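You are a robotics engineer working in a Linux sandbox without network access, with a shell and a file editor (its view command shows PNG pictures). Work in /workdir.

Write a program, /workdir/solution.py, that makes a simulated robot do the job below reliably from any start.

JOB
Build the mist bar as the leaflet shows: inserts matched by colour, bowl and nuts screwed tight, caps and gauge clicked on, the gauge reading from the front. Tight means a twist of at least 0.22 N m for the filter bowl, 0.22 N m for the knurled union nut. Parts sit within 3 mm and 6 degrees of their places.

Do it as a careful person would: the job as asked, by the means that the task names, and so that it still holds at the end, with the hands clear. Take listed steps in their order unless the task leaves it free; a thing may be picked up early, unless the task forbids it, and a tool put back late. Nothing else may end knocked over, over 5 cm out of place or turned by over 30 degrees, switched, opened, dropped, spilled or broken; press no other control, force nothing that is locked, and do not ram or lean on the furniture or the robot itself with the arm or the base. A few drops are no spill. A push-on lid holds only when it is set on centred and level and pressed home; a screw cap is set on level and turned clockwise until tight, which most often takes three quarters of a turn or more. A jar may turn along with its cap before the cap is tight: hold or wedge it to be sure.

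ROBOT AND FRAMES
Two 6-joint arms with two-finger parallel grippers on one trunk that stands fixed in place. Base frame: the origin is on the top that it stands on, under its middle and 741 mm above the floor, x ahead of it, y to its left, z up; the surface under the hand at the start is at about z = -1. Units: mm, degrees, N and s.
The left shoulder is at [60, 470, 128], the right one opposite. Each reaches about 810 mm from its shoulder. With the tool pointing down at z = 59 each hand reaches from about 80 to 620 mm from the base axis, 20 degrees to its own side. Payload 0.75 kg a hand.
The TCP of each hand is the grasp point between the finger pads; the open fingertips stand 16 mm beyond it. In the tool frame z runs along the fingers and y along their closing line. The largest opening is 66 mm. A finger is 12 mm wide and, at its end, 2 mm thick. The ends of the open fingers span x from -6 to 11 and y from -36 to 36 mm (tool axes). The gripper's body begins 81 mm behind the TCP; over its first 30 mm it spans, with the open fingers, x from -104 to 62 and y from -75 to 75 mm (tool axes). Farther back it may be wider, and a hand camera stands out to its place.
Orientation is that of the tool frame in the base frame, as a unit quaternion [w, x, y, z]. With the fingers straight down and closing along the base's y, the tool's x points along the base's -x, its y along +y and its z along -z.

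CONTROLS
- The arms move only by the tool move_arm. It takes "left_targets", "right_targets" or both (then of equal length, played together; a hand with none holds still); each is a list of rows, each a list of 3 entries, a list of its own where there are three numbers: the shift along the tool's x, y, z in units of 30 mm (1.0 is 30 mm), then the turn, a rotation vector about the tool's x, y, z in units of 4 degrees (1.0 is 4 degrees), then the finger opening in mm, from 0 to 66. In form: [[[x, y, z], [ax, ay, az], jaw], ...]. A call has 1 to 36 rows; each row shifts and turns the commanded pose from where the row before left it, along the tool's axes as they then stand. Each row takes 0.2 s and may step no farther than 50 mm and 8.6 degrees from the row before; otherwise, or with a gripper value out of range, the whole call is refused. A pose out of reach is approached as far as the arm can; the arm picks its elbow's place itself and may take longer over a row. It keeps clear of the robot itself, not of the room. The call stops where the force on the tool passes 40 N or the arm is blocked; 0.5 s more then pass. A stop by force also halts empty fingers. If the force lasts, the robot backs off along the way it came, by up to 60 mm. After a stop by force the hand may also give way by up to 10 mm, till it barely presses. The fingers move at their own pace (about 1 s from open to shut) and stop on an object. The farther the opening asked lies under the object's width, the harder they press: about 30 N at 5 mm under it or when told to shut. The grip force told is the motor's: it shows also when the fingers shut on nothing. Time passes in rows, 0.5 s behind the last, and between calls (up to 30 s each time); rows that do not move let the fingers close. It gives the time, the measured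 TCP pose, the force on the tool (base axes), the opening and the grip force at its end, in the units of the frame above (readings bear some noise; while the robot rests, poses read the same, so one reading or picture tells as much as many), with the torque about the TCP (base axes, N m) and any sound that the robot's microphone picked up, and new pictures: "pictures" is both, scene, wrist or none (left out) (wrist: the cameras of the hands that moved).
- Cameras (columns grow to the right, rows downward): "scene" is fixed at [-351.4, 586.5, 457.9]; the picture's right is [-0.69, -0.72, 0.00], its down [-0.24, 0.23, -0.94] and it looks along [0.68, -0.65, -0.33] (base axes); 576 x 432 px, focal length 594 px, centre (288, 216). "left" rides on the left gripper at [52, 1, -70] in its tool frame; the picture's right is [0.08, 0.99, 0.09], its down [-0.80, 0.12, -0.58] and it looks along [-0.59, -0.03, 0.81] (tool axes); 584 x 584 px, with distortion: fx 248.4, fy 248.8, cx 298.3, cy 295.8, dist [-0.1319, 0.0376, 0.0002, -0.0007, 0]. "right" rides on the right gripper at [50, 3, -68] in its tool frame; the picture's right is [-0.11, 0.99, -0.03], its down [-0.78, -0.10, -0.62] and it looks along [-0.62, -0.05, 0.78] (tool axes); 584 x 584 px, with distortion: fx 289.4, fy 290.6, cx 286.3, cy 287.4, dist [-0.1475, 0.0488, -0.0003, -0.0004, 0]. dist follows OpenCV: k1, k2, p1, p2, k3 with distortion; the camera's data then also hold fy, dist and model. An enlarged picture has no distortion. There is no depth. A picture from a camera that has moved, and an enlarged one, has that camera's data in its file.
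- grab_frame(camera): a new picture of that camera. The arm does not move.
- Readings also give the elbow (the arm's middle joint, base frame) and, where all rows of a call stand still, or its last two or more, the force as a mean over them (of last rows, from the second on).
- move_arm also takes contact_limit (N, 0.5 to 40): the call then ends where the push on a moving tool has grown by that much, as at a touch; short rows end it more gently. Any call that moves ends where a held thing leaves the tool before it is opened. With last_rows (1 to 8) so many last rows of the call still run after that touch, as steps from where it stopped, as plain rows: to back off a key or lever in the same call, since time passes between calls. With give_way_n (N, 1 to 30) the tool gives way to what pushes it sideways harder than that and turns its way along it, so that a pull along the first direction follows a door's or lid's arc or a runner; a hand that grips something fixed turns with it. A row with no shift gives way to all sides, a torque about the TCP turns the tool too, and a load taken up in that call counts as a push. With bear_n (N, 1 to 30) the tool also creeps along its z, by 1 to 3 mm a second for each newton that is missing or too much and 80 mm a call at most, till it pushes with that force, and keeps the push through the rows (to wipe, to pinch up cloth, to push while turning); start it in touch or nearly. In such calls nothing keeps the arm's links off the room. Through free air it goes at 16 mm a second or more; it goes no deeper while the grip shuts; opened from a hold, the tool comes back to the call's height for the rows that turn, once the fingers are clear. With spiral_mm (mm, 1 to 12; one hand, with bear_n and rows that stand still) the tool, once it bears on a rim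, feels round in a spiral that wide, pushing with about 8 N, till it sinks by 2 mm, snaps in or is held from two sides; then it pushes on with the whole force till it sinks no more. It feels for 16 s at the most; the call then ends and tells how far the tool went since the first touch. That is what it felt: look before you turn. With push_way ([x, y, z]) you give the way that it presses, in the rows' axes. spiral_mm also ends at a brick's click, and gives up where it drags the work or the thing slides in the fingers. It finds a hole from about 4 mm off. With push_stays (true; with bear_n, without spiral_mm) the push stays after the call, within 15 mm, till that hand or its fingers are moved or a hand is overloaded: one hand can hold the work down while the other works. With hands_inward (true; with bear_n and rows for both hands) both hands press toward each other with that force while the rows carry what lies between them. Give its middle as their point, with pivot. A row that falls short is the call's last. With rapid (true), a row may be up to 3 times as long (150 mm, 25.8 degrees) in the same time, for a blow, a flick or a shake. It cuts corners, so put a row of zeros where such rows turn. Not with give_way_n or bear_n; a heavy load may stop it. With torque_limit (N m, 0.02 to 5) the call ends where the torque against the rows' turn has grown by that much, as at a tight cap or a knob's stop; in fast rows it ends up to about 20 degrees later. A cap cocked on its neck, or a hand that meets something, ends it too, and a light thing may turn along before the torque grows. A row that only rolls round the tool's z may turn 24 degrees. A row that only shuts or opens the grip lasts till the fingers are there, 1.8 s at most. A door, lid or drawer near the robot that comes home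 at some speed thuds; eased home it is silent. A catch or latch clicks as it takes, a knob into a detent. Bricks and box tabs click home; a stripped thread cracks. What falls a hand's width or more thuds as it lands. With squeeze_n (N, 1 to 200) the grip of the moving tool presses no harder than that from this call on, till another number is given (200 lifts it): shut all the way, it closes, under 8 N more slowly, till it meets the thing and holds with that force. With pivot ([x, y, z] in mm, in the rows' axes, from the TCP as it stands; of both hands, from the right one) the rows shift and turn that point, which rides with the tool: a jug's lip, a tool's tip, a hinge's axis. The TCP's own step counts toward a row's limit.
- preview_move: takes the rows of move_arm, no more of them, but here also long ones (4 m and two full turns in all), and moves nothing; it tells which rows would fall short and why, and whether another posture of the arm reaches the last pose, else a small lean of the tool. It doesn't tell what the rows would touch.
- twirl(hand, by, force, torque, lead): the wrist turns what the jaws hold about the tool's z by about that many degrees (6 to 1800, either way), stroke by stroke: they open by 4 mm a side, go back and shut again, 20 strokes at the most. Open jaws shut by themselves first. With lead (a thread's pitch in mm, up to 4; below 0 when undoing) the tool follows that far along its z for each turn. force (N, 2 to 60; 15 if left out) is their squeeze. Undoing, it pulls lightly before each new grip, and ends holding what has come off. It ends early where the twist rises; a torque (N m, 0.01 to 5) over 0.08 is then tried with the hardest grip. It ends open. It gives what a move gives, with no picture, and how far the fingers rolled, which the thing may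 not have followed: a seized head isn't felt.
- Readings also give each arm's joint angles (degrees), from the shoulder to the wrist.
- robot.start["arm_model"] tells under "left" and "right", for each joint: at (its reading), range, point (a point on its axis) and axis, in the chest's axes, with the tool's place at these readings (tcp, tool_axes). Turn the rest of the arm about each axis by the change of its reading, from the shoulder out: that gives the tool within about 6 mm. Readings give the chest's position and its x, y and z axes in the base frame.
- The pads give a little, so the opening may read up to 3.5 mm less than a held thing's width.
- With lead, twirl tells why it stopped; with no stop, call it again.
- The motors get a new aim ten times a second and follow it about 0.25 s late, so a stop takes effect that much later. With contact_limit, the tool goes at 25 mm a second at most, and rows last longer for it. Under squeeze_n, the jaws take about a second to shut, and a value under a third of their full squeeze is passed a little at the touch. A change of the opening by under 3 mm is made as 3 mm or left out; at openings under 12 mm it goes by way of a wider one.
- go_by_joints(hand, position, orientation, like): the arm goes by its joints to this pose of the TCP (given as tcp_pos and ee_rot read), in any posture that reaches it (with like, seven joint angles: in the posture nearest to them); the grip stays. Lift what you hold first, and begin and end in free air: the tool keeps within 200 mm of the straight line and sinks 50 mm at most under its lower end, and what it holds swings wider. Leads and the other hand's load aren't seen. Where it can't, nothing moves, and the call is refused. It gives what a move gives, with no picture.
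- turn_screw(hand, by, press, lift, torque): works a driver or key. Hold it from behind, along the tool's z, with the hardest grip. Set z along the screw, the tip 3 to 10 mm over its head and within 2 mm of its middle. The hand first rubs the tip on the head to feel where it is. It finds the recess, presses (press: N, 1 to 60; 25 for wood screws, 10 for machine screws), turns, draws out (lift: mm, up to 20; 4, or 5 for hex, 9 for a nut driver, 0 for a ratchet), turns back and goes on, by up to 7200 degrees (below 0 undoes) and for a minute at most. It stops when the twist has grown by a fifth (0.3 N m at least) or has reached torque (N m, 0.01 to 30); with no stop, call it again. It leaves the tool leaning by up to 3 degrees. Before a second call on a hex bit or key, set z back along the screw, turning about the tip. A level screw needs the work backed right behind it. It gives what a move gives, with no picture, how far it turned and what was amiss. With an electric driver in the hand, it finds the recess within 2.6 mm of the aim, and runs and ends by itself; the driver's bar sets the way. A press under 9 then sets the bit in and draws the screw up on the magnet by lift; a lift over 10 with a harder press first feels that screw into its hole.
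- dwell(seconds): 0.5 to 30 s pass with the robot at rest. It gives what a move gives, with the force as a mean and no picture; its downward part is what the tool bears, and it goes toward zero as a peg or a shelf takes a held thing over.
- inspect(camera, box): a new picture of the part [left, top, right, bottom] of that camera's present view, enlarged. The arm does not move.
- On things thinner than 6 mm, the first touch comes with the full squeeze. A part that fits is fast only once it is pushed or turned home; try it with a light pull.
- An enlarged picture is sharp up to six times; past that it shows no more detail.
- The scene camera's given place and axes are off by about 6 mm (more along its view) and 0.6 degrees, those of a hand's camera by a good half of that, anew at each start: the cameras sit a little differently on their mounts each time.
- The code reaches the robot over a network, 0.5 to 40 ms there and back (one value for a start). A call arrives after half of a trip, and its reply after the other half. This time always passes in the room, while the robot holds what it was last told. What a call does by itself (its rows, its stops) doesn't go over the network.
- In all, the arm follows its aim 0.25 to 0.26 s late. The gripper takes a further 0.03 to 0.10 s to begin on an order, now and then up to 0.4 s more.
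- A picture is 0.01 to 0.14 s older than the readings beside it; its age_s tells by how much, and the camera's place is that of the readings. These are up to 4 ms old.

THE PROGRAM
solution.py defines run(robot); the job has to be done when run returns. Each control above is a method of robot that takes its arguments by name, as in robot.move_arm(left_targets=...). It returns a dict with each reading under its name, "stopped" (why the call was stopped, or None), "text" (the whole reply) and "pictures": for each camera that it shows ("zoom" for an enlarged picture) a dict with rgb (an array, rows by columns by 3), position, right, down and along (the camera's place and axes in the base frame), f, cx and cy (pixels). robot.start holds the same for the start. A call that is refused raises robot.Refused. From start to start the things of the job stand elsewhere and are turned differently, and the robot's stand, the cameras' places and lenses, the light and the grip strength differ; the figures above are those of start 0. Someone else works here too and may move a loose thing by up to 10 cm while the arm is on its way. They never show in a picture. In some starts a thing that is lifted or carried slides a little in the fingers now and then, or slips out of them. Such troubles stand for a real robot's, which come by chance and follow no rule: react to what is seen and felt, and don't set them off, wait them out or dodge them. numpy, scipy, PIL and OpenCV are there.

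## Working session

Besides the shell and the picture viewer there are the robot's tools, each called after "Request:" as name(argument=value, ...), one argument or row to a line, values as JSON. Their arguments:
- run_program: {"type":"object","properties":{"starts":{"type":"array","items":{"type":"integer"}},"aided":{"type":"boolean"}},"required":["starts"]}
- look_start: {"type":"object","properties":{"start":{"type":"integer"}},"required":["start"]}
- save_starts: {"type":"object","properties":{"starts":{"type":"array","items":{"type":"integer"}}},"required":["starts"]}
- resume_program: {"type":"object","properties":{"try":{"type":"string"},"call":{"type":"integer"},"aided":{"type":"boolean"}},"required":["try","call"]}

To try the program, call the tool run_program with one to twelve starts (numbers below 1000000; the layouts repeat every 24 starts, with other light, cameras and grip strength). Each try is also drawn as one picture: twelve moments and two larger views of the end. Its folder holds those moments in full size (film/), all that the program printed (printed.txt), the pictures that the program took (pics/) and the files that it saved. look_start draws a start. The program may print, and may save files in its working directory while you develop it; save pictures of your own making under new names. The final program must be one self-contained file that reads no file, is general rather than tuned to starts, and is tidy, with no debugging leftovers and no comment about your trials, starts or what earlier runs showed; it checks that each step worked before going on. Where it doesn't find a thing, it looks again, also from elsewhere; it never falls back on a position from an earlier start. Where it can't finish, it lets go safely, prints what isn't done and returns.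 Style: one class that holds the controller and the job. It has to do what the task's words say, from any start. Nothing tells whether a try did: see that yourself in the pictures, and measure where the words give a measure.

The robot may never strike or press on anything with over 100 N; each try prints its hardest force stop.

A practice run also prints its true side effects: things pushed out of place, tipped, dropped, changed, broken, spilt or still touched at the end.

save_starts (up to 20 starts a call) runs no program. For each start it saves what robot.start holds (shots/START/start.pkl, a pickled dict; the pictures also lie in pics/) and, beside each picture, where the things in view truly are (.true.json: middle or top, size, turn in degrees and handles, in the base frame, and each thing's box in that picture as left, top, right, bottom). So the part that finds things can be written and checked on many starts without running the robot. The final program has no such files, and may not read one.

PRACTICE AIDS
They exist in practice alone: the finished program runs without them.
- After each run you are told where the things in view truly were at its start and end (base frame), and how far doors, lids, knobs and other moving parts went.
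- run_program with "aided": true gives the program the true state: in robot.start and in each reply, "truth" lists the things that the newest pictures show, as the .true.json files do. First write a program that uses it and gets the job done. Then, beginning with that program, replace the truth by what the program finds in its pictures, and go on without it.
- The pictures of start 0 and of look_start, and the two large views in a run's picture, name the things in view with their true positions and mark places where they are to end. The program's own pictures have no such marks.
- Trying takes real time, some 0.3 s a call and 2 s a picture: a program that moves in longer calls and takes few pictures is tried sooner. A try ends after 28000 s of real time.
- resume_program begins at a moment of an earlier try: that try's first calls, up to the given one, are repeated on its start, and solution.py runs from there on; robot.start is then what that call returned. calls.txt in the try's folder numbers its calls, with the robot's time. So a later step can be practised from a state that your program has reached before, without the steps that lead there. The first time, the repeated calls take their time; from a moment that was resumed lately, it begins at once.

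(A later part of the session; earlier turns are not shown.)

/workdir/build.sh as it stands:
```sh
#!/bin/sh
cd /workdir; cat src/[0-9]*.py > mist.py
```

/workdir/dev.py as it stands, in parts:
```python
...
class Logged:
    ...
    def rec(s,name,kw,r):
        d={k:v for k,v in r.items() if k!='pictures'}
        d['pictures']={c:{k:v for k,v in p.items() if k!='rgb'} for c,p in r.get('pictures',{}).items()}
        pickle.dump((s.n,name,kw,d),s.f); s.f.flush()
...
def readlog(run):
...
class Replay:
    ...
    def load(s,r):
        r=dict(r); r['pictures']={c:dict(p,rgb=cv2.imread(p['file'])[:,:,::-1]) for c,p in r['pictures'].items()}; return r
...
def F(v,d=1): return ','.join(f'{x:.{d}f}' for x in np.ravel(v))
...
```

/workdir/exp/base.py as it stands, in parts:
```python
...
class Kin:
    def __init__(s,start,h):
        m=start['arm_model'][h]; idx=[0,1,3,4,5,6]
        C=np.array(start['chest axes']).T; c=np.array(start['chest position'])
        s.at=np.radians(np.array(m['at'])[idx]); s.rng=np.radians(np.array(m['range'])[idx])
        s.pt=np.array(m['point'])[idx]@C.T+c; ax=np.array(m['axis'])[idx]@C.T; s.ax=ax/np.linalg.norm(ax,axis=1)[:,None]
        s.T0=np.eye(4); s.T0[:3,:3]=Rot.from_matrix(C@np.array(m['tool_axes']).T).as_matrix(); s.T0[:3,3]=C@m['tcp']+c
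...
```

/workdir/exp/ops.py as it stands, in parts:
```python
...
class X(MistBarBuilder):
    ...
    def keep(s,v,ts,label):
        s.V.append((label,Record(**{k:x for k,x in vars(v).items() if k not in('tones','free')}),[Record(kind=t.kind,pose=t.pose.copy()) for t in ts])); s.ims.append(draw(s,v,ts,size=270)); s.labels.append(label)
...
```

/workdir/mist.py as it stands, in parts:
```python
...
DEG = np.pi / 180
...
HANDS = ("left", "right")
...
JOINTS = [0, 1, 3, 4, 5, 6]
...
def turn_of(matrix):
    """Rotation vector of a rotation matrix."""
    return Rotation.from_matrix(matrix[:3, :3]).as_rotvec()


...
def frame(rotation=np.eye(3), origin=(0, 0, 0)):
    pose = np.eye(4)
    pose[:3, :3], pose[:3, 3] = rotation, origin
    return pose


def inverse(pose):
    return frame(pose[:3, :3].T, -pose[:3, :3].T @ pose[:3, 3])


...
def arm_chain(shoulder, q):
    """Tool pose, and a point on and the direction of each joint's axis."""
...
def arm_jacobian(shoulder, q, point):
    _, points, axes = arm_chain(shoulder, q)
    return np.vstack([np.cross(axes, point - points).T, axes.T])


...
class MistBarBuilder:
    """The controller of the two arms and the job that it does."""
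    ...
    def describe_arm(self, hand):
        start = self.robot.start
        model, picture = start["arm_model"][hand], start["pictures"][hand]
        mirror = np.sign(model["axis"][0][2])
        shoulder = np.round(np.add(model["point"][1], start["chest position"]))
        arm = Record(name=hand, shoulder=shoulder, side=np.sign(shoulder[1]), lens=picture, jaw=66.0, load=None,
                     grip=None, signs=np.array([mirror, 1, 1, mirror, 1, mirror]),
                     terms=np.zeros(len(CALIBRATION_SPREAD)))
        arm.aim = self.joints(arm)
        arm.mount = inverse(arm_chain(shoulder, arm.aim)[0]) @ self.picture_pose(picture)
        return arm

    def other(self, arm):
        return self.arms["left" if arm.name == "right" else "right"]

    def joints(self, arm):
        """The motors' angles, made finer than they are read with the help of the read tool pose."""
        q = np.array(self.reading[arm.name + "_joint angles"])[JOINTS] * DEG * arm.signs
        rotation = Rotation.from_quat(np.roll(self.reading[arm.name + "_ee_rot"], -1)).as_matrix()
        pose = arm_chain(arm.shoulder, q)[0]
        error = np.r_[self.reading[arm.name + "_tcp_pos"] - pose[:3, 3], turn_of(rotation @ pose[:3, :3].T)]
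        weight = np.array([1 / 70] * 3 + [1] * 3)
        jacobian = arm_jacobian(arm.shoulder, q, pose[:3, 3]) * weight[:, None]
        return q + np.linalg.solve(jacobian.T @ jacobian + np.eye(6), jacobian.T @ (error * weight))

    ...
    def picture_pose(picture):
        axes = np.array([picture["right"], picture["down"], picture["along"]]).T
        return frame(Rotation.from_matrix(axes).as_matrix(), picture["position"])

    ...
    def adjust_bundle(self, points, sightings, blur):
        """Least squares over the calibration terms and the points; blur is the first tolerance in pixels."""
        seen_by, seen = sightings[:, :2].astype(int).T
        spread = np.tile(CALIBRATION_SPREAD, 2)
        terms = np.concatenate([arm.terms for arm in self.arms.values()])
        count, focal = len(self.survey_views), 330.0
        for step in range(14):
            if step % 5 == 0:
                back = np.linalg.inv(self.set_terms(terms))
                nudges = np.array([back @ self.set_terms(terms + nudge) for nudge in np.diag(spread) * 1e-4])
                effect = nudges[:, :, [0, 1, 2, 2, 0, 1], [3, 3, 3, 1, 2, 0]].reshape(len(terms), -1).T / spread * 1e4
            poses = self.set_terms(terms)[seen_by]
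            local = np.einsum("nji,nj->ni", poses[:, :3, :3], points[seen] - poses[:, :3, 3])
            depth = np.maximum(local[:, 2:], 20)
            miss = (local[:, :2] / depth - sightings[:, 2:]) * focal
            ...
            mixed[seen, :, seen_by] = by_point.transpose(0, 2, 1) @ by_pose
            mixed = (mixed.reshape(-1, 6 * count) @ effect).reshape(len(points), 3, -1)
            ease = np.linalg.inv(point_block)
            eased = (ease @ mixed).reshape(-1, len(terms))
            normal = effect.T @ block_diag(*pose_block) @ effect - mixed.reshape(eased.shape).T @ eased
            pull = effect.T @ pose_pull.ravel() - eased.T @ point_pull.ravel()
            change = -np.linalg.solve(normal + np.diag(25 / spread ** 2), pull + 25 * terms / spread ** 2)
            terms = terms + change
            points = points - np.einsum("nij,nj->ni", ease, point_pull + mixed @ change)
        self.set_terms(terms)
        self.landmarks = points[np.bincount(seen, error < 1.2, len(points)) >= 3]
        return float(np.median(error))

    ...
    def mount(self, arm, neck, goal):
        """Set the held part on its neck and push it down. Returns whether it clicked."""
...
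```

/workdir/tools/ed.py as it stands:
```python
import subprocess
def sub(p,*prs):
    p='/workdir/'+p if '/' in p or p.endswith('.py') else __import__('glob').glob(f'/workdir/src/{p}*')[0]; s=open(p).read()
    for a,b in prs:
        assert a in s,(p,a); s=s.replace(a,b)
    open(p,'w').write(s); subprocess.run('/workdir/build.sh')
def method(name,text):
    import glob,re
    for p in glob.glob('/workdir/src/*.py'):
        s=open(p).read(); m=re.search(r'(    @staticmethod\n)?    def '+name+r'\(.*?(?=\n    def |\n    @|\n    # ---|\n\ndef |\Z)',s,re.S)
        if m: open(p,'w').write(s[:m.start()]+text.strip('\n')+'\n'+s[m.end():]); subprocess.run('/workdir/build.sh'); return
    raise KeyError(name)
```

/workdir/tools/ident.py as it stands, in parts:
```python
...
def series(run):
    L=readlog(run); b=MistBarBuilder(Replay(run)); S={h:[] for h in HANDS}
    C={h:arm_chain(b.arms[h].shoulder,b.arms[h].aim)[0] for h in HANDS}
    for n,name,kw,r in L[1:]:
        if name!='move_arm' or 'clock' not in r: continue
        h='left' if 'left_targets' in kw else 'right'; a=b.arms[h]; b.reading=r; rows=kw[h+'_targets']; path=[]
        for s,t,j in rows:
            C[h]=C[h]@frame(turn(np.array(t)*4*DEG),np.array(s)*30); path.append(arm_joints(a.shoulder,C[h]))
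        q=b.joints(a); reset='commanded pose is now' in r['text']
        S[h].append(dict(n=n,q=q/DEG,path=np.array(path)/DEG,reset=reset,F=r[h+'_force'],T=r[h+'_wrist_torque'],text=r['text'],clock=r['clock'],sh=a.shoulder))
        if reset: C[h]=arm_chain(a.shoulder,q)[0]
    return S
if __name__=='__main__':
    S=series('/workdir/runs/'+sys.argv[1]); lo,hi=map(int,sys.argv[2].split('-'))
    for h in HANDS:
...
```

```bash
cd /workdir
cat > /tmp/a.py <<'E'
import sys; sys.path.insert(0,'/workdir/tools')
from ident import *
ALL={}
for run in sorted(glob.glob('/workdir/runs/034_*')):
    S=series(run); ALL[run]=S
    for h in HANDS:
        o=[]
        for j in range(6):
            rev=[];same=[]
            for a,p,s in zip(S[h],S[h][1:],S[h][2:]):
                if p['reset'] or s['reset'] or a['reset'] or min(p['q'][2],s['q'][2])<40 or max(p['F'][2],s['F'][2])>6.5: continue
                def last(prev,cur):
                    d=np.diff(np.r_[prev['path'][-1][j],cur['path'][:,j]]); dq=cur['q'][j]-prev['q'][j]
                    return np.sign(dq) if abs(dq)>0.6 and (d*np.sign(dq)>-0.02).all() else 0
                d0,d1=last(a,p),last(p,s)
                if d0 and d1 and np.abs(s['q']-p['q'])[:3].max()<15:
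                    de=(s['path'][-1][j]-s['q'][j])-(p['path'][-1][j]-p['q'][j])
                    reach=np.linalg.norm(arm_chain(s['sh'],s['q']*DEG)[1][3][:2]-s['sh'][:2])
                    (rev if d0!=d1 else same).append((de*d1,reach,d1))
            r=np.array(rev).reshape(-1,3); m=np.array(same).reshape(-1,3)
            o.append(f"{np.median(r[:,0])/2 if len(r) else 0:.2f}±{r[:,0].std() if len(r) else 0:.2f}({len(r)}) s{m[:,0].std() if len(m) else 0:.2f}"+(f' k{np.polyfit(r[:,1],r[:,0]/2,1)[0]*100:.2f} R{r[:,1].mean():.0f}' if j==1 and len(r)>3 else ''))
        print(run[-7:],h[0],' | '.join(o))
pickle.dump(ALL,open('/tmp/series.pkl','wb'))
E
python /tmp/a.py
```

```text
_start1 l 0.11±0.00(1) s0.00 | 0.00±0.00(0) s0.11 | 0.52±0.00(1) s0.56 | 0.00±0.00(0) s0.20 | -0.13±0.20(2) s0.40 | 0.10±0.00(1) s0.00
_start1 r 0.00±0.00(0) s0.00 | 0.00±0.00(0) s0.10 | 0.42±0.03(2) s0.27 | 0.00±0.00(0) s0.00 | 0.19±0.00(1) s0.21 | 0.00±0.00(0) s0.00
start12 l 0.19±0.14(4) s0.16 | 0.86±0.23(8) s0.17 k0.27 R407 | 0.44±0.31(13) s0.28 | 0.08±0.00(1) s0.00 | 0.23±0.20(11) s0.26 | 0.65±1.11(4) s0.33
start12 r 0.21±0.01(2) s0.00 | 0.80±0.00(1) s0.25 | 0.00±0.00(0) s0.19 | 0.00±0.00(0) s0.00 | 0.19±0.00(1) s0.20 | -0.06±0.02(2) s0.27
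start13 l 0.00±0.00(0) s0.11 | 0.93±0.05(2) s0.14 | 0.30±0.00(1) s0.17 | -0.18±0.63(2) s0.00 | 0.26±0.15(4) s0.27 | 0.22±0.63(4) s0.45
start13 r 0.18±0.00(1) s0.04 | 1.00±0.26(3) s0.19 | 0.45±0.55(8) s0.37 | 0.35±0.00(1) s0.12 | 0.27±0.46(12) s0.34 | 0.08±0.47(8) s0.42
start14 l 0.10±0.12(8) s0.18 | 0.00±0.00(0) s0.26 | 0.59±0.18(5) s0.40 | 0.35±0.13(3) s0.13 | 0.23±0.28(7) s0.29 | 0.12±0.32(7) s0.36
start14 r 0.11±0.19(7) s0.11 | 1.04±0.41(2) s0.27 | 0.58±0.37(10) s0.44 | 0.08±0.17(3) s0.00 | 0.12±0.35(18) s0.39 | 0.05±0.49(7) s0.37
_start3 l 0.00±0.00(0) s0.00 | 1.19±0.29(2) s0.00 | 0.88±0.08(2) s0.10 | 0.00±0.00(0) s0.00 | 0.27±0.47(2) s0.06 | 0.00±0.00(0) s0.00
_start3 r 0.19±0.00(1) s0.00 | 0.00±0.00(0) s0.00 | 0.00±0.00(0) s0.00 | 0.19±0.00(1) s0.00 | 0.00±0.00(0) s0.00 | 0.19±0.00(1) s0.00
_start8 l 0.21±0.00(1) s0.14 | 0.96±0.23(4) s0.15 k0.17 R414 | 0.39±0.28(6) s0.40 | 0.13±0.00(1) s0.00 | 0.19±0.24(8) s0.31 | -0.03±0.51(2) s0.51
_start8 r 0.11±0.00(1) s0.00 | 1.06±0.35(6) s0.16 k0.28 R408 | 0.38±0.27(9) s0.33 | 0.00±0.00(0) s0.00 | 0.22±0.35(10) s0.27 | 0.00±0.00(0) s0.25
```

```bash
cd /workdir && cat > /tmp/a.py <<'E'
import sys; sys.path.insert(0,'/workdir/tools')
from ident import *
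from scipy.optimize import least_squares
ALL=pickle.load(open('/tmp/series.pkl','rb'))
for run,S in ALL.items():
  for h in HANDS:
    s=S[h]; 
    if len(s)<200: continue
    seg=np.cumsum([0]+[x['reset'] for x in s[:-1]]); idx=[i for i in range(1,len(s)) if not s[i]['reset'] and s[i]['q'][2]>35 and s[i]['F'][2]<5.5 and s[i-1]['F'][2]<5.5 and np.ptp(s[i]['path'][:,5])<25]
    segs=[g for g in sorted(set(seg[idx])) if (seg[idx]==g).sum()>25]; idx=[i for i in idx if seg[i] in segs]; gi=np.array([segs.index(seg[i]) for i in idx])
    Q=np.array([s[i]['q'] for i in idx]); Q0=np.array([s[i-1]['q'] for i in idx]); path=np.array([np.vstack([np.repeat(s[i]['path'][:1],36-len(s[i]['path']),0),s[i]['path']]) for i in idx])
    J=[];M=[];lev=[]
    for i in idx:
        q=s[i]['q']*DEG; T,pts,ax=arm_chain(s[i]['sh'],q); J.append(arm_jacobian(s[i]['sh'],q,T[:3,3])); M.append(np.linalg.inv(arm_jacobian(s[i]['sh'],q,np.array([300,0,100.]))))
        r=T[:3,3]-110*T[:3,2]-pts[1:3]; lev.append(np.abs(ax[1:3,0]*r[:,1]-ax[1:3,1]*r[:,0])/300)
    J,M,lev=map(np.array,(J,M,lev))
    def res(x):
        b=np.tile(x[:6],(len(Q),1)); b[:,1]+=x[6]*(lev[:,0]-1.4)
        D=x[8:].reshape(-1,6)[gi]*[1,1,1,DEG,DEG,DEG]; off=np.einsum('nij,nj->ni',M,D)/DEG; off[:,1]+=x[7]*(lev[:,0]-1.4)
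        q=Q0.copy()
        for k in range(36): q=np.clip(q,path[:,k]+off-b,path[:,k]+off+b)
        return np.einsum('nij,nj->ni',J,(Q-q)*DEG)/[1,1,1,DEG,DEG,DEG]
    x0=np.r_[.15,1,.45,.15,.2,.1,.7,0,np.zeros(6*len(segs))]
    r=least_squares(lambda x:(res(x)/[.6,.6,.8,.25,.25,.25]).ravel(),x0,loss='soft_l1',diff_step=None,max_nfev=30); E=res(r.x)
    print(run[-7:],h[0],len(idx),'b',F(r.x[:6],2),'k',F(r.x[6:8],2),'res',F(1.48*np.median(np.abs(E),0),2),'rms',F(np.sqrt((E**2).mean(0)),2),'D',F(r.x[8:14]))
E
python /tmp/a.py
```

```text
_start1 l 336 b 0.31,0.95,0.59,0.49,0.42,0.33 k 0.74,0.98 res 0.66,0.59,1.49,0.18,0.20,0.09 rms 0.82,2.30,3.90,0.55,0.37,0.29 D 0.2,-0.8,-10.7,0.5,1.3,-0.0
_start1 r 175 b 0.15,1.10,0.43,0.38,0.24,0.20 k 0.45,0.84 res 0.54,0.56,0.59,0.16,0.15,0.10 rms 0.55,0.71,0.89,0.22,0.15,0.14 D -1.1,1.3,-0.8,0.2,0.4,-0.0
start12 l 539 b 0.21,1.00,0.58,0.40,0.42,0.53 k 0.57,0.86 res 0.44,0.55,0.81,0.15,0.11,0.12 rms 0.69,0.82,1.19,0.25,0.21,0.31 D -1.5,-0.3,-8.6,0.8,0.8,0.0
start12 r 192 b 0.22,1.01,0.48,0.35,0.36,0.25 k 0.45,0.07 res 0.52,0.57,0.59,0.18,0.12,0.11 rms 0.76,0.80,1.14,0.24,0.25,0.18 D 0.5,0.4,0.1,0.0,-0.6,0.2
start13 l 218 b 0.26,1.07,0.45,0.52,0.33,0.42 k 0.39,0.39 res 0.50,0.60,0.61,0.15,0.15,0.16 rms 0.88,0.89,0.81,0.34,0.25,0.30 D -1.9,-1.3,-1.6,-0.2,0.3,-0.2
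start13 r 535 b 0.21,0.99,0.43,0.52,0.28,0.41 k 0.46,0.78 res 0.58,0.49,0.71,0.15,0.13,0.13 rms 0.69,0.67,1.22,0.22,0.23,0.26 D -2.4,-1.7,-11.0,-0.5,1.1,-0.0
start14 l 249 b 0.14,1.08,0.51,0.32,0.26,0.24 k 0.45,0.65 res 0.58,0.65,0.77,0.19,0.16,0.14 rms 0.70,0.77,1.14,0.29,0.21,0.24 D -0.1,0.1,-2.1,-0.1,0.3,-0.0
start14 r 600 b 0.22,1.07,0.54,0.38,0.30,0.26 k 0.46,0.71 res 0.51,0.63,0.63,0.17,0.13,0.11 rms 0.69,0.96,1.20,0.26,0.23,0.28 D 0.6,-0.3,-10.9,-0.9,0.9,-0.2
_start8 l 204 b 0.34,1.13,0.48,0.58,0.28,0.53 k 0.39,0.35 res 0.57,0.57,0.78,0.16,0.12,0.15 rms 0.90,0.78,1.07,0.28,0.30,0.31 D -1.1,0.2,-1.4,-0.1,0.3,0.1
_start8 r 267 b 0.17,0.99,0.45,0.38,0.28,0.25 k 0.53,0.73 res 0.45,0.59,0.84,0.20,0.13,0.13 rms 0.71,1.01,1.36,0.29,0.27,0.26 D -1.5,0.8,-9.9,-0.7,1.0,0.1
```

```bash
cd /workdir && python - <<'E'
s=open('/tmp/a.py').read()
s=s.replace("        return np.einsum('nij,nj->ni',J","        keep[:]=[q,b,path[:,-1]+off]\n        return np.einsum('nij,nj->ni',J").replace("    def res(x):","    keep=[]\n    def res(x):")
s=s.replace("    print(run[-7:]","    OUT.append((Q,Q0,*keep,J,np.array([s[i]['path'][-1]-s[i-1]['path'][-1] for i in idx]),np.array(idx)))\n    0 and print(run[-7:]").replace("ALL=pickle","OUT=[]\nALL=pickle")
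s+="\npickle.dump(OUT[1:],open('/tmp/out.pkl','wb'))\n"
open('/tmp/a2.py','w').write(s)
E
python /tmp/a2.py; cat > /tmp/b.py <<'E'
import sys; sys.path.insert(0,'/workdir')
from dev import *
Q,Q0,Qh,B,A,J,DA,I=map(np.concatenate,zip(*pickle.load(open('/tmp/out.pkl','rb'))))
mv=np.abs(Qh-Q0); E=Q-Qh; edge=np.abs(A-Qh)>B-1e-6
rob=lambda x:1.48*np.median(np.abs(x-np.median(x)))
for j in range(6):
    o=[]
    for lo,hi in((1e-9,.1),(.1,.3),(.3,1),(1,4),(4,999)):
        m=edge[:,j]&(mv[:,j]>lo)&(mv[:,j]<hi); e=E[m,j]*np.sign((A-Qh)[m,j]); o.append(f'{np.median(e):.2f}±{rob(e):.2f}({m.sum()})')
    for lo,hi in((0,.1),(.1,.2),(.2,9)):
        gap=(B-np.abs(A-Qh))[:,j]; m=(mv[:,j]==0)&(gap>lo)&(gap<hi)&(np.abs(DA).max(1)>.4); o.append(f'stuck {E[m,j].std():.2f}({m.sum()})')
    print(j,*o)
for js in([0,3],[1,2,4],[0,5]):
    m=(edge&(mv>.4))[:,js].all(1)&(np.abs(E).max(1)<.8)&(Q[:,2]>50); print(js,m.sum(),E[m][:,js].std(0)); print(np.corrcoef(E[m][:,js].T))
m=(edge&(mv>.3))[:,[1,2,4]].all(1)&(np.abs(E).max(1)<.8); k=m[1:]&m[:-1]&(np.diff(I)==1)
print('auto',k.sum(),[np.corrcoef(E[1:][k,j],E[:-1][k,j])[0,1].round(2) for j in(1,2,4)])
# command deadband
X=np.einsum('nij,nj->ni',J,DA*DEG); dp=np.linalg.norm(X[:,:3],axis=1); dr=np.linalg.norm(X[:,3:],axis=1)/DEG; still=np.abs(Q-Q0).max(1)<.05
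for lo,hi in((0,.01),(.01,.5),(.5,1),(1,1.5),(1.5,2.5),(2.5,5),(5,20)):
    print(lo,hi,[f'{still[m].mean():.2f}({m.sum()})' for a,b in((0,.15),(.15,.3),(.3,.6),(.6,9)) for m in[(dp>=lo)&(dp<hi)&(dr>=a)&(dr<b)] if m.any()])
E
python /tmp/b.py
```

```text
0 -0.01±0.06(427) -0.07±0.12(290) -0.13±0.25(133) 0.01±0.22(55) 0.17±0.36(207) stuck 0.07(364) stuck 0.06(462) stuck 0.07(80)
1 0.00±0.09(230) -0.06±0.14(299) -0.09±0.22(320) -0.01±0.18(264) -0.01±0.27(369) stuck 0.12(72) stuck 0.09(69) stuck 0.04(491)
2 0.01±0.10(228) -0.05±0.17(354) -0.09±0.26(392) 0.04±0.27(394) 0.04±0.34(423) stuck 0.21(61) stuck 0.16(69) stuck 0.11(296)
3 -0.02±0.09(292) -0.10±0.14(318) -0.20±0.25(239) -0.45±0.79(48) 0.39±0.56(95) stuck 0.20(201) stuck 0.18(269) stuck 0.18(537)
4 0.03±0.14(233) -0.06±0.17(388) -0.13±0.24(442) 0.01±0.30(262) 0.08±0.27(596) stuck 0.19(93) stuck 0.13(116) stuck 0.11(144)
5 0.01±0.11(278) -0.07±0.19(365) -0.18±0.32(327) -0.37±0.70(184) 0.08±0.49(164) stuck 0.21(198) stuck 0.19(221) stuck 0.19(375)
[0, 3] 74 [0.23 0.36]
[[ 1.   -0.56]
 [-0.56  1.  ]]
[1, 2, 4] 539 [0.22 0.26 0.25]
[[ 1.   -0.66  0.45]
 [-0.66  1.   -0.79]
 [ 0.45 -0.79  1.  ]]
[0, 5] 128 [0.23 0.33]
[[1.   0.69]
 [0.69 1.  ]]
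auto 137 [np.float64(0.5), np.float64(0.38), np.float64(0.24)]
0 0.01 ['0.10(498)', '0.07(14)']
0.01 0.5 ['0.71(14)', '0.00(4)', '0.10(98)']
0.5 1 ['0.24(41)', '0.13(30)', '0.00(7)', '0.00(3)']
1 1.5 ['0.06(81)', '0.11(62)', '0.03(29)', '0.00(3)']
1.5 2.5 ['0.04(128)', '0.03(104)', '0.03(123)', '0.00(15)']
2.5 5 ['0.02(95)', '0.02(66)', '0.01(213)', '0.01(117)']
5 20 ['0.00(8)', '0.00(22)', '0.00(77)', '0.02(378)']
```

```bash
cd /workdir && sed -i "s/,np.array(idx)))/,np.array(idx),np.array([s[i]['F']+s[i]['T'] for i in idx])))/" /tmp/a2.py && python /tmp/a2.py; cat > /tmp/b.py <<'E'
import sys; sys.path.insert(0,'/workdir')
from dev import *
for O in pickle.load(open('/tmp/out.pkl','rb')):
    Q,Q0,Qh,B,A,J,DA,I,W=O
    tau=-np.einsum('nij,ni->nj',J,W*[.001,.001,.001,1,1,1]); lead=A-Q; m=(Q[:,2]>50)&(np.abs(lead).max(1)<2); o=[]
    for j in range(6):
        c=np.polyfit(tau[m,j],lead[m,j],1); o.append(f'k{c[0]:.2f} c{c[1]:.2f} r{np.corrcoef(tau[m,j],lead[m,j])[0,1]:.2f} e{(lead[m,j]-np.polyval(c,tau[m,j])).std():.2f}')
    print(' | '.join(o))
mv=Q-Q0
for j in range(6):
    print(j,'tau when moving +',F(np.percentile(tau[m&(mv[:,j]>.3)&(mv[:,j]<5),j],[10,50,90]),2),'-',F(np.percentile(tau[m&(mv[:,j]<-.3)&(mv[:,j]>-5),j],[10,50,90]),2))
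k=(np.diff(I)==1)&m[1:]&m[:-1]&(np.abs(mv[1:]).max(1)<1.5)
for j in range(6):
    x,y=np.diff(tau[:,j])[k],np.diff(lead[:,j])[k]; c=np.polyfit(y,x,1); print(j,'diff: Nm/deg',c[0].round(2),'r',np.corrcoef(x,y)[0,1].round(2),'res deg',((x-np.polyval(c,y)).std()/c[0]).round(2))
E
python /tmp/b.py
```

```text
k0.06 c-0.02 r0.13 e0.14 | k0.41 c0.24 r0.58 e0.77 | k0.11 c0.06 r0.54 e0.33 | k0.37 c0.19 r0.19 e0.33 | k0.02 c-0.07 r0.07 e0.29 | k0.55 c-0.02 r0.06 e0.25
k0.18 c-0.01 r0.29 e0.20 | k0.33 c0.08 r0.51 e0.73 | k0.13 c0.14 r0.60 e0.37 | k0.27 c-0.10 r0.12 e0.33 | k0.02 c-0.18 r0.06 e0.32 | k4.10 c-0.23 r0.72 e0.33
k0.11 c-0.01 r0.12 e0.26 | k0.50 c0.14 r0.74 e0.52 | k0.18 c0.11 r0.70 e0.29 | k0.33 c0.11 r0.14 e0.38 | k0.02 c-0.24 r0.04 e0.28 | k1.47 c-0.05 r0.13 e0.38
k0.21 c-0.09 r0.21 e0.30 | k0.58 c0.16 r0.79 e0.55 | k0.16 c0.12 r0.61 e0.29 | k0.26 c-0.11 r0.09 e0.52 | k-0.02 c-0.24 r-0.05 e0.32 | k3.58 c0.05 r0.38 e0.47
k0.12 c-0.03 r0.14 e0.23 | k0.40 c0.15 r0.55 e0.71 | k0.14 c0.08 r0.58 e0.35 | k0.31 c0.27 r0.10 e0.41 | k-0.04 c-0.09 r-0.14 e0.32 | k3.63 c-0.07 r0.49 e0.43
k0.06 c-0.03 r0.10 e0.22 | k0.43 c0.14 r0.57 e0.73 | k0.15 c0.07 r0.67 e0.34 | k0.03 c0.02 r0.01 e0.37 | k-0.00 c-0.09 r-0.01 e0.29 | k2.94 c-0.06 r0.32 e0.35
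k0.05 c0.04 r0.06 e0.26 | k0.36 c0.08 r0.54 e0.76 | k0.15 c0.07 r0.71 e0.33 | k0.06 c-0.02 r0.02 e0.39 | k-0.03 c-0.06 r-0.10 e0.31 | k3.74 c0.06 r0.58 e0.37
k0.09 c0.15 r0.07 e0.31 | k0.49 c0.13 r0.66 e0.70 | k0.16 c0.05 r0.70 e0.30 | k0.28 c-0.29 r0.09 e0.59 | k-0.02 c-0.15 r-0.08 e0.25 | k3.47 c0.27 r0.25 e0.51
k0.11 c0.05 r0.12 e0.29 | k0.30 c-0.05 r0.41 e0.84 | k0.16 c0.08 r0.68 e0.35 | k0.39 c0.07 r0.11 e0.46 | k-0.07 c-0.13 r-0.30 e0.31 | k3.74 c0.10 r0.52 e0.39
0 tau when moving + -0.11,0.17,0.61 - -0.42,-0.19,-0.05
1 tau when moving + 0.11,1.07,1.52 - -2.37,-1.08,0.89
2 tau when moving + 0.85,1.47,3.56 - -1.79,-1.40,-1.16
3 tau when moving + -0.17,0.01,0.14 - -0.11,0.04,0.17
4 tau when moving + -0.25,0.12,1.15 - -0.12,0.33,2.34
5 tau when moving + -0.02,0.01,0.34 - -0.05,-0.01,0.02
0 diff: Nm/deg 0.61 r 0.18 res deg 0.56
1 diff: Nm/deg 0.47 r 0.28 res deg 2.02
2 diff: Nm/deg 3.41 r 0.49 res deg 0.46
3 diff: Nm/deg 0.25 r 0.19 res deg 0.64
4 diff: Nm/deg -0.56 r -0.13 res deg -1.94
5 diff: Nm/deg 0.1 r 0.43 res deg 0.34
```

```bash
cd /workdir && cat > tools/t_aim.py <<'E'
import sys; sys.path.insert(0,'/workdir')
from dev import *
from scipy.optimize import minimize
ALL=pickle.load(open('/tmp/series.pkl','rb')); SEQ=[]
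for run,S in ALL.items():
  for h in HANDS:
    s=S[h]
    if len(s)<200: continue
    for p,x in zip(s,s[1:]):
        q=x['q']*DEG; T,pts,ax=arm_chain(x['sh'],q); x['J']=arm_jacobian(x['sh'],q,T[:3,3])*np.array([DEG]*3+[1]*3)[:,None]; x['Ji']=np.linalg.inv(x['J']); x['p']=T[:3,3]
        x['lev']=np.linalg.norm((T[:3,3]-110*T[:3,2]-x['sh'])[:2])/300
        x['Jis']=[];x['ps']=[];x['levs']=[]
        for a in x['path'][-6:]:
            T=arm_chain(x['sh'],a*DEG)[0]; a=a.copy(); a[2]=max(a[2],18); x['Jis'].append(np.linalg.inv(arm_jacobian(x['sh'],a*DEG,T[:3,3])*np.array([DEG]*3+[1]*3)[:,None])); x['ps'].append(T[:3,3]); x['levs'].append(np.linalg.norm((T[:3,3]-110*T[:3,2]-x['sh'])[:2])/300)
        M=np.zeros((len(x['ps']),6,6))+np.eye(6)
        for m,pp in zip(M,x['ps']): m[:3,3:]=np.cross(np.eye(3),pp).T*DEG
        x['H']=np.array(x['Jis'])@M; M=np.eye(6); M[:3,3:]=np.cross(np.eye(3),x['p']).T*DEG; x['Hi']=np.linalg.inv(x['H'][-1]); x['levs']=np.array(x['levs'])
    SEQ.append([x for x in s[1:] if not(run.endswith('t1') and x['n']>750)])
def ev(v,show=False):
    b0=v[:6]; kb,ks,g0,g1,rot,sj,thr,ke=v[6:14]; R=[]
    for s in SEQ:
        D=np.zeros(6)
        for p,x in zip(s,s[1:]):
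            b=b0.copy(); b[1]+=kb*x['lev']; A=x['path'][-6:]+x['H']@D; A[:,1]+=ks*(x['levs']-1); q=p['q']
            for a in A: q=np.minimum(np.maximum(q,a-b),a+b)
            e=x['q']-q
            if x['reset']: D=np.zeros(6); continue
            if len(x['path'])==2 or x['F'][2]>8: continue
            known=(np.abs(A[-1]-q)>b-1e-6)|(np.abs(e)>thr); dist=np.linalg.norm(x['p']-p['p'])
            R.append(np.r_[x['J']@e,len(x['path']),dist,x['q'][2],np.ptp(x['path'][:,5])])
            C=(x['Ji']*np.array([.25]*3+[rot**2]*3))@x['Ji'].T; g=g0+(g1-g0)*min(1,dist/100)
            if known.any(): D=D+x['Hi']@(g*C[:,known]@np.linalg.solve(C[known][:,known]+sj**2*np.eye(known.sum()),e[known]))
    R=np.array(R)
    if show:
        for name,m in(('settle',R[:,6]==1),('glide',(R[:,6]>2)&(R[:,7]>3)&(R[:,7]<70)),('far',R[:,7]>70),('straight',R[:,8]<35),('roll',(R[:,9]>30)&(R[:,7]<10))):
            print(name,m.sum(),'med',F(1.48*np.median(np.abs(R[m,:6]),0),2),'p95',F(np.percentile(np.abs(R[m,:3]),95,0),2),'max',F(np.abs(R[m,:3]).max(0)))
    m=R[:,7]<70
    return np.log1p((R[m,:3]/[.7,.7,1])**2).mean()
v=np.array([.2,.37,.48,.3,.27,.25,.47,.65,.3,.7,.2,.02,.1,0]); print(ev(v,1))
step=np.array([.04,.06,.06,.08,.06,.08,.05,.2,.1,.15,.07,.02,.05,0]); best=ev(v)
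for it in range(4):
    for i in range(13):
        for sg in(1,-1):
            w=v.copy(); w[i]+=sg*step[i]; c=ev(w)
            if c<best: best,v=c,w; break
print(best,v); ev(v,1)
E
time python tools/t_aim.py
```

```text
settle 1225 med 0.51,0.49,0.59,0.15,0.12,0.11 p95 1.21,1.21,2.19 max 2.3,2.2,5.3
glide 702 med 0.66,0.68,1.18,0.22,0.17,0.16 p95 1.48,1.45,3.03 max 2.9,2.7,8.6
far 510 med 1.53,1.35,2.42,0.59,0.58,0.21 p95 3.31,3.21,6.31 max 7.0,6.5,12.4
straight 42 med 1.27,1.04,1.93,0.43,0.38,0.15 p95 5.03,3.41,5.76 max 6.4,6.5,12.4
roll 182 med 0.88,0.76,0.80,0.23,0.21,0.33 p95 1.92,1.82,1.93 max 2.8,2.7,6.6
0.48588109945077784
0.461746903777798 [0.16 0.37 0.48 0.14 0.27 0.09 0.47 0.85 0.2  0.85 0.2  0.02 0.   0.  ]
settle 1225 med 0.47,0.50,0.60,0.14,0.12,0.13 p95 1.09,1.23,2.16 max 2.1,2.4,5.3
glide 702 med 0.60,0.64,1.08,0.21,0.15,0.17 p95 1.34,1.40,2.77 max 2.8,2.7,8.9
far 510 med 1.46,1.31,2.31,0.52,0.51,0.24 p95 3.53,3.08,6.46 max 6.3,6.9,13.1
straight 42 med 1.63,0.89,1.28,0.31,0.37,0.17 p95 4.49,3.05,5.20 max 6.3,6.9,13.1
roll 182 med 0.80,0.75,0.75,0.21,0.16,0.57 p95 1.85,1.80,2.04 max 2.8,2.5,6.5
real	0m23.313s
user	0m23.205s
sys	0m0.104s
```

```bash
cd /workdir && python - <<'E'
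import sys; sys.path.insert(0,'tools')
from ed import *
sub('tools/ident.py',("        if reset: C[h]=arm_chain(a.shoulder,q)[0]\n","""        if reset:
            C[h]=arm_chain(a.shoulder,q)[0]; o=b.other(a); qo=b.joints(o); C[o.name]=arm_chain(o.shoulder,qo)[0]
            S[o.name].append(dict(S[h][-1],q=qo/DEG,path=qo[None]/DEG,sh=o.shoulder))
"""))
sub('tools/t_aim.py',("ks*(x['levs']-1)","ks*x['levs']-ke"),("v=np.array([.2,.37,.48,.3,.27,.25,.47,.65,.3,.7,.2,.02,.1,0])","v=np.array([.16,.37,.48,.14,.27,.09,.47,.8,.25,.8,.2,.0,-1,0.4])"),("step=np.array([.04,.06,.06,.08,.06,.08,.05,.2,.1,.15,.07,.02,.05,0])","step=np.array([.03,.05,.04,.05,.04,.04,.04,.1,.05,.1,0,0,0,.2])"),("range(13)","range(14)"))
from ident import *
pickle.dump({run:series(run) for run in sorted(glob.glob('/workdir/runs/034_*'))},open('/tmp/series.pkl','wb'))
L=readlog('runs/034_start8')
print(L[300][3]['stopped']); print([(n,L[n][3]['right_tcp_pos']) for n in (299,300,301,302)])
E
python tools/t_aim.py
```

```text
stopped in row 14 (left hand): the torque grew by the amount asked; the commanded pose is now the measured one
[(299, [331.6, -473.1, 331.4]), (300, [331.6, -473.3, 331.3]), (301, [331.6, -473.3, 331.3]), (302, [331.6, -473.3, 331.3])]
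settle 1225 med 0.46,0.46,0.60,0.14,0.12,0.13 p95 1.06,1.20,2.14 max 2.2,2.3,5.3
glide 702 med 0.61,0.63,1.09,0.21,0.15,0.16 p95 1.31,1.39,3.20 max 2.7,2.6,8.9
far 510 med 1.27,1.17,1.86,0.42,0.38,0.22 p95 2.84,2.73,4.76 max 4.8,4.4,13.8
straight 42 med 1.32,0.88,1.44,0.33,0.33,0.17 p95 2.92,2.28,5.23 max 3.7,3.2,13.8
roll 182 med 0.80,0.77,0.76,0.21,0.17,0.59 p95 1.94,1.77,2.01 max 2.8,2.6,6.5
0.46194017119191993
0.4562749350777466 [ 0.13  0.37  0.44  0.09  0.19  0.09  0.47  0.8   0.25  0.7   0.2   0.   -1.    0.6 ]
settle 1225 med 0.49,0.48,0.59,0.14,0.12,0.12 p95 1.07,1.11,2.12 max 2.0,2.1,5.3
glide 702 med 0.59,0.59,1.12,0.21,0.16,0.15 p95 1.24,1.40,3.31 max 2.9,2.5,8.9
far 510 med 1.34,1.16,2.01,0.41,0.40,0.22 p95 2.82,2.61,5.26 max 5.1,4.4,13.8
straight 42 med 1.34,0.84,1.80,0.25,0.35,0.19 p95 4.07,2.32,5.00 max 5.1,3.6,13.8
roll 182 med 0.80,0.84,0.78,0.24,0.14,0.57 p95 1.81,1.73,2.04 max 2.6,2.5,6.1
```

```bash
cd /workdir && cat > /tmp/a.py <<'E'
import sys; sys.path.insert(0,'/workdir')
from dev import *
for run in ('runs/034_start8','runs/034_start14'):
    L=readlog(run); b=MistBarBuilder(Replay(run)); D={h:[] for h in HANDS}; C=[]
    for i,(n,name,kw,r) in enumerate(L):
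        if 'clock' in r: b.reading=r; C.append(np.r_[r['chest position'],turn_of(np.array(r['chest axes']).T)/DEG])
        if name=='inspect':
            h=kw['camera']; a=b.arms[h]; p=r['pictures']['zoom']; q=b.joints(a); T0=arm_chain(a.shoulder,q)[0]
            Tr=frame(Rotation.from_quat(np.roll(b.reading[h+'_ee_rot'],-1)).as_matrix(),b.reading[h+'_tcp_pos']); Tj=arm_chain(a.shoulder,np.array(b.reading[h+"_joint angles"])[JOINTS]*DEG*a.signs)[0]
            P_=b.picture_pose(p); v=lambda E:np.r_[E[:3,3],turn_of(E)/DEG]; R=frame(a.mount[:3,:3].T)
            D[h].append(np.r_[v(inverse(T0@a.mount@R)@P_@R),v(inverse(Tj@a.mount@R)@P_@R),v(inverse(Tj)@Tr)])
    for h in HANDS:
        d=np.array(D[h]); print(run,h); [print('  ',nm,'mean',d.mean(0)[k:k+6],'std',d.std(0)[k:k+6]) for nm,k in(('pic-fine',0),('pic-joints',6),('tcp-joints',12))]
    print('chest',np.mean(C,0),np.std(C,0)); print(repr(p['right'].tolist()))
E
python /tmp/a.py
```

```text
runs/034_start8 left
   pic-fine mean [-0.05  0.   -0.25  0.08 -0.1   0.  ] std [0.15 0.14 0.13 0.06 0.06 0.04]
   pic-joints mean [-0.09 -0.02 -0.28  0.08 -0.13 -0.02] std [0.18 0.19 0.22 0.06 0.08 0.05]
   tcp-joints mean [-0.06 -0.01 -0.04 -0.   -0.05 -0.05] std [0.21 0.22 0.21 0.07 0.07 0.06]
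runs/034_start8 right
   pic-fine mean [-0.    0.07  0.01 -0.16 -0.1   0.  ] std [0.13 0.13 0.14 0.08 0.05 0.03]
   pic-joints mean [-0.04  0.1   0.08 -0.17 -0.12  0.02] std [0.18 0.22 0.27 0.09 0.07 0.04]
   tcp-joints mean [-0.05  0.02  0.06  0.   -0.04  0.04] std [0.2  0.3  0.29 0.05 0.07 0.06]
chest [  0.1   0.  127.9   0.   -0.    0. ] [0. 0. 0. 0. 0. 0.]
[-0.9595, 0.2772, -0.0512]
runs/034_start14 left
   pic-fine mean [-0.13  0.16  0.07  0.05 -0.02 -0.01] std [0.14 0.14 0.15 0.03 0.03 0.03]
   pic-joints mean [-0.19  0.15  0.1   0.05 -0.05 -0.04] std [0.17 0.21 0.22 0.04 0.05 0.04]
   tcp-joints mean [-0.09  0.    0.01  0.   -0.05 -0.05] std [0.17 0.25 0.24 0.06 0.07 0.06]
runs/034_start14 right
   pic-fine mean [-0.23  0.03 -0.05  0.   -0.01  0.02] std [0.15 0.14 0.14 0.03 0.03 0.03]
   pic-joints mean [-0.26  0.03 -0.04  0.   -0.04  0.04] std [0.17 0.22 0.24 0.04 0.05 0.04]
   tcp-joints mean [-0.07 -0.01 -0.01 -0.   -0.06  0.04] std [0.2  0.27 0.26 0.06 0.07 0.06]
chest [  0.    0.1 128.    0.   -0.   -0. ] [0. 0. 0. 0. 0. 0.]
[-0.8864, 0.4549, 0.0857]
```

```bash
cd /workdir && cat >> /tmp/a.py <<'E'
    for h in HANDS:
        d=np.array(D[h])
        for k in (3,4): print(h,k,' '.join(f'{x*100:.0f}' for x in d[:60,k]))
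E
python /tmp/a.py | grep -E "^(left|right)"
```

```text
left 3 -6 -17 6 5 7 8 -7 11 8 16 7 7 9 6 -4 6 7 11 11 9 15 12 9 12 14 13 14 8 10 8 -1 4 1 7 7 9 12 14 4 11 8 9 9 7 11 10 16 9 12 8 6 8 1 16 7 14
left 4 -6 -17 -6 -34 -2 -3 -6 -23 -13 -11 -26 -15 -8 -4 -3 -3 -6 -10 -10 -6 -8 -9 -19 -25 -10 -10 -8 -11 -6 -4 -24 -3 -4 -9 -9 -9 -8 -8 -6 -9 -11 -17 -16 -13 -10 -9 -8 -10 -8 -13 -9 -3 -3 -14 -11 -15
right 3 4 7 -13 -14 -9 -21 6 -18 -20 -18 -20 -18 -14 -15 -14 -10 -17 -18 -18 -17 -17 -23 -23 -16 -15 -18 -18 -17 -19 -22 -21 -24 -21 -23 -23 -24 -24 -21 -16 -18 -16 -21 -22 -20 -21 -24 -23 -17 -17 -23 -21 -12 -11 -20 -19 -20 -17 -16 -16 4
right 4 -7 -27 -7 -28 -0 -5 -11 -23 -11 -6 -30 -11 -7 -3 -8 1 -7 -7 -5 -11 -11 -11 -9 -11 -13 -8 -7 -8 -8 -11 -11 -8 -10 -11 -13 -13 -13 -11 -8 -12 -10 -9 -9 -10 -14 -13 -12 -11 -11 -11 -10 -9 -3 -11 -11 -7 -16 -4 -10 -13
left 3 3 -0 8 12 4 7 7 10 6 9 9 4 5 1 3 0 2 2 4 6 2 8 5 -0 -0 6 6 7 5 -1 -1 2 3 3 6 5 5 8 8 9 8 6 4 -0 8 8 4 3 9 4 7 5 6 11 -0 8 7 4 8 9
left 4 -7 -11 2 -1 2 -2 -7 -4 -3 2 -8 1 -1 -4 2 -5 -2 -2 -6 -5 -7 -3 -5 1 1 -6 -0 0 -6 1 2 -2 -2 -6 -5 -3 -5 -6 -7 -3 -0 -1 -2 -4 -2 -3 -1 -3 -0 1 -5 -1 -5 -4 -2 -1 -4 -1 -3 -2
right 3 1 5 5 1 2 3 -0 1 6 -0 2 -3 -1 -2 -3 -1 -4 -1 -1 1 1 2 3 1 -1 3 3 -4 -3 -2 -1 -3 -3 1 0 3 1 -2 -2 4 -3 2 6 -4 -4 -2 -3 -2 -2 6 6 6 4 5 6 5 1 1 -4 -4
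right 4 3 1 4 -5 -1 3 4 -9 4 1 1 -4 -3 -2 -0 -2 -4 -3 -5 -1 -1 -2 0 -2 -1 -4 -4 1 -5 -2 2 0 0 -2 1 -1 -1 -3 -2 1 0 6 -3 -1 -1 -1 -5 2 -5 -3 -3 3 -3 2 4 1 -4 -0 -1 -2
```

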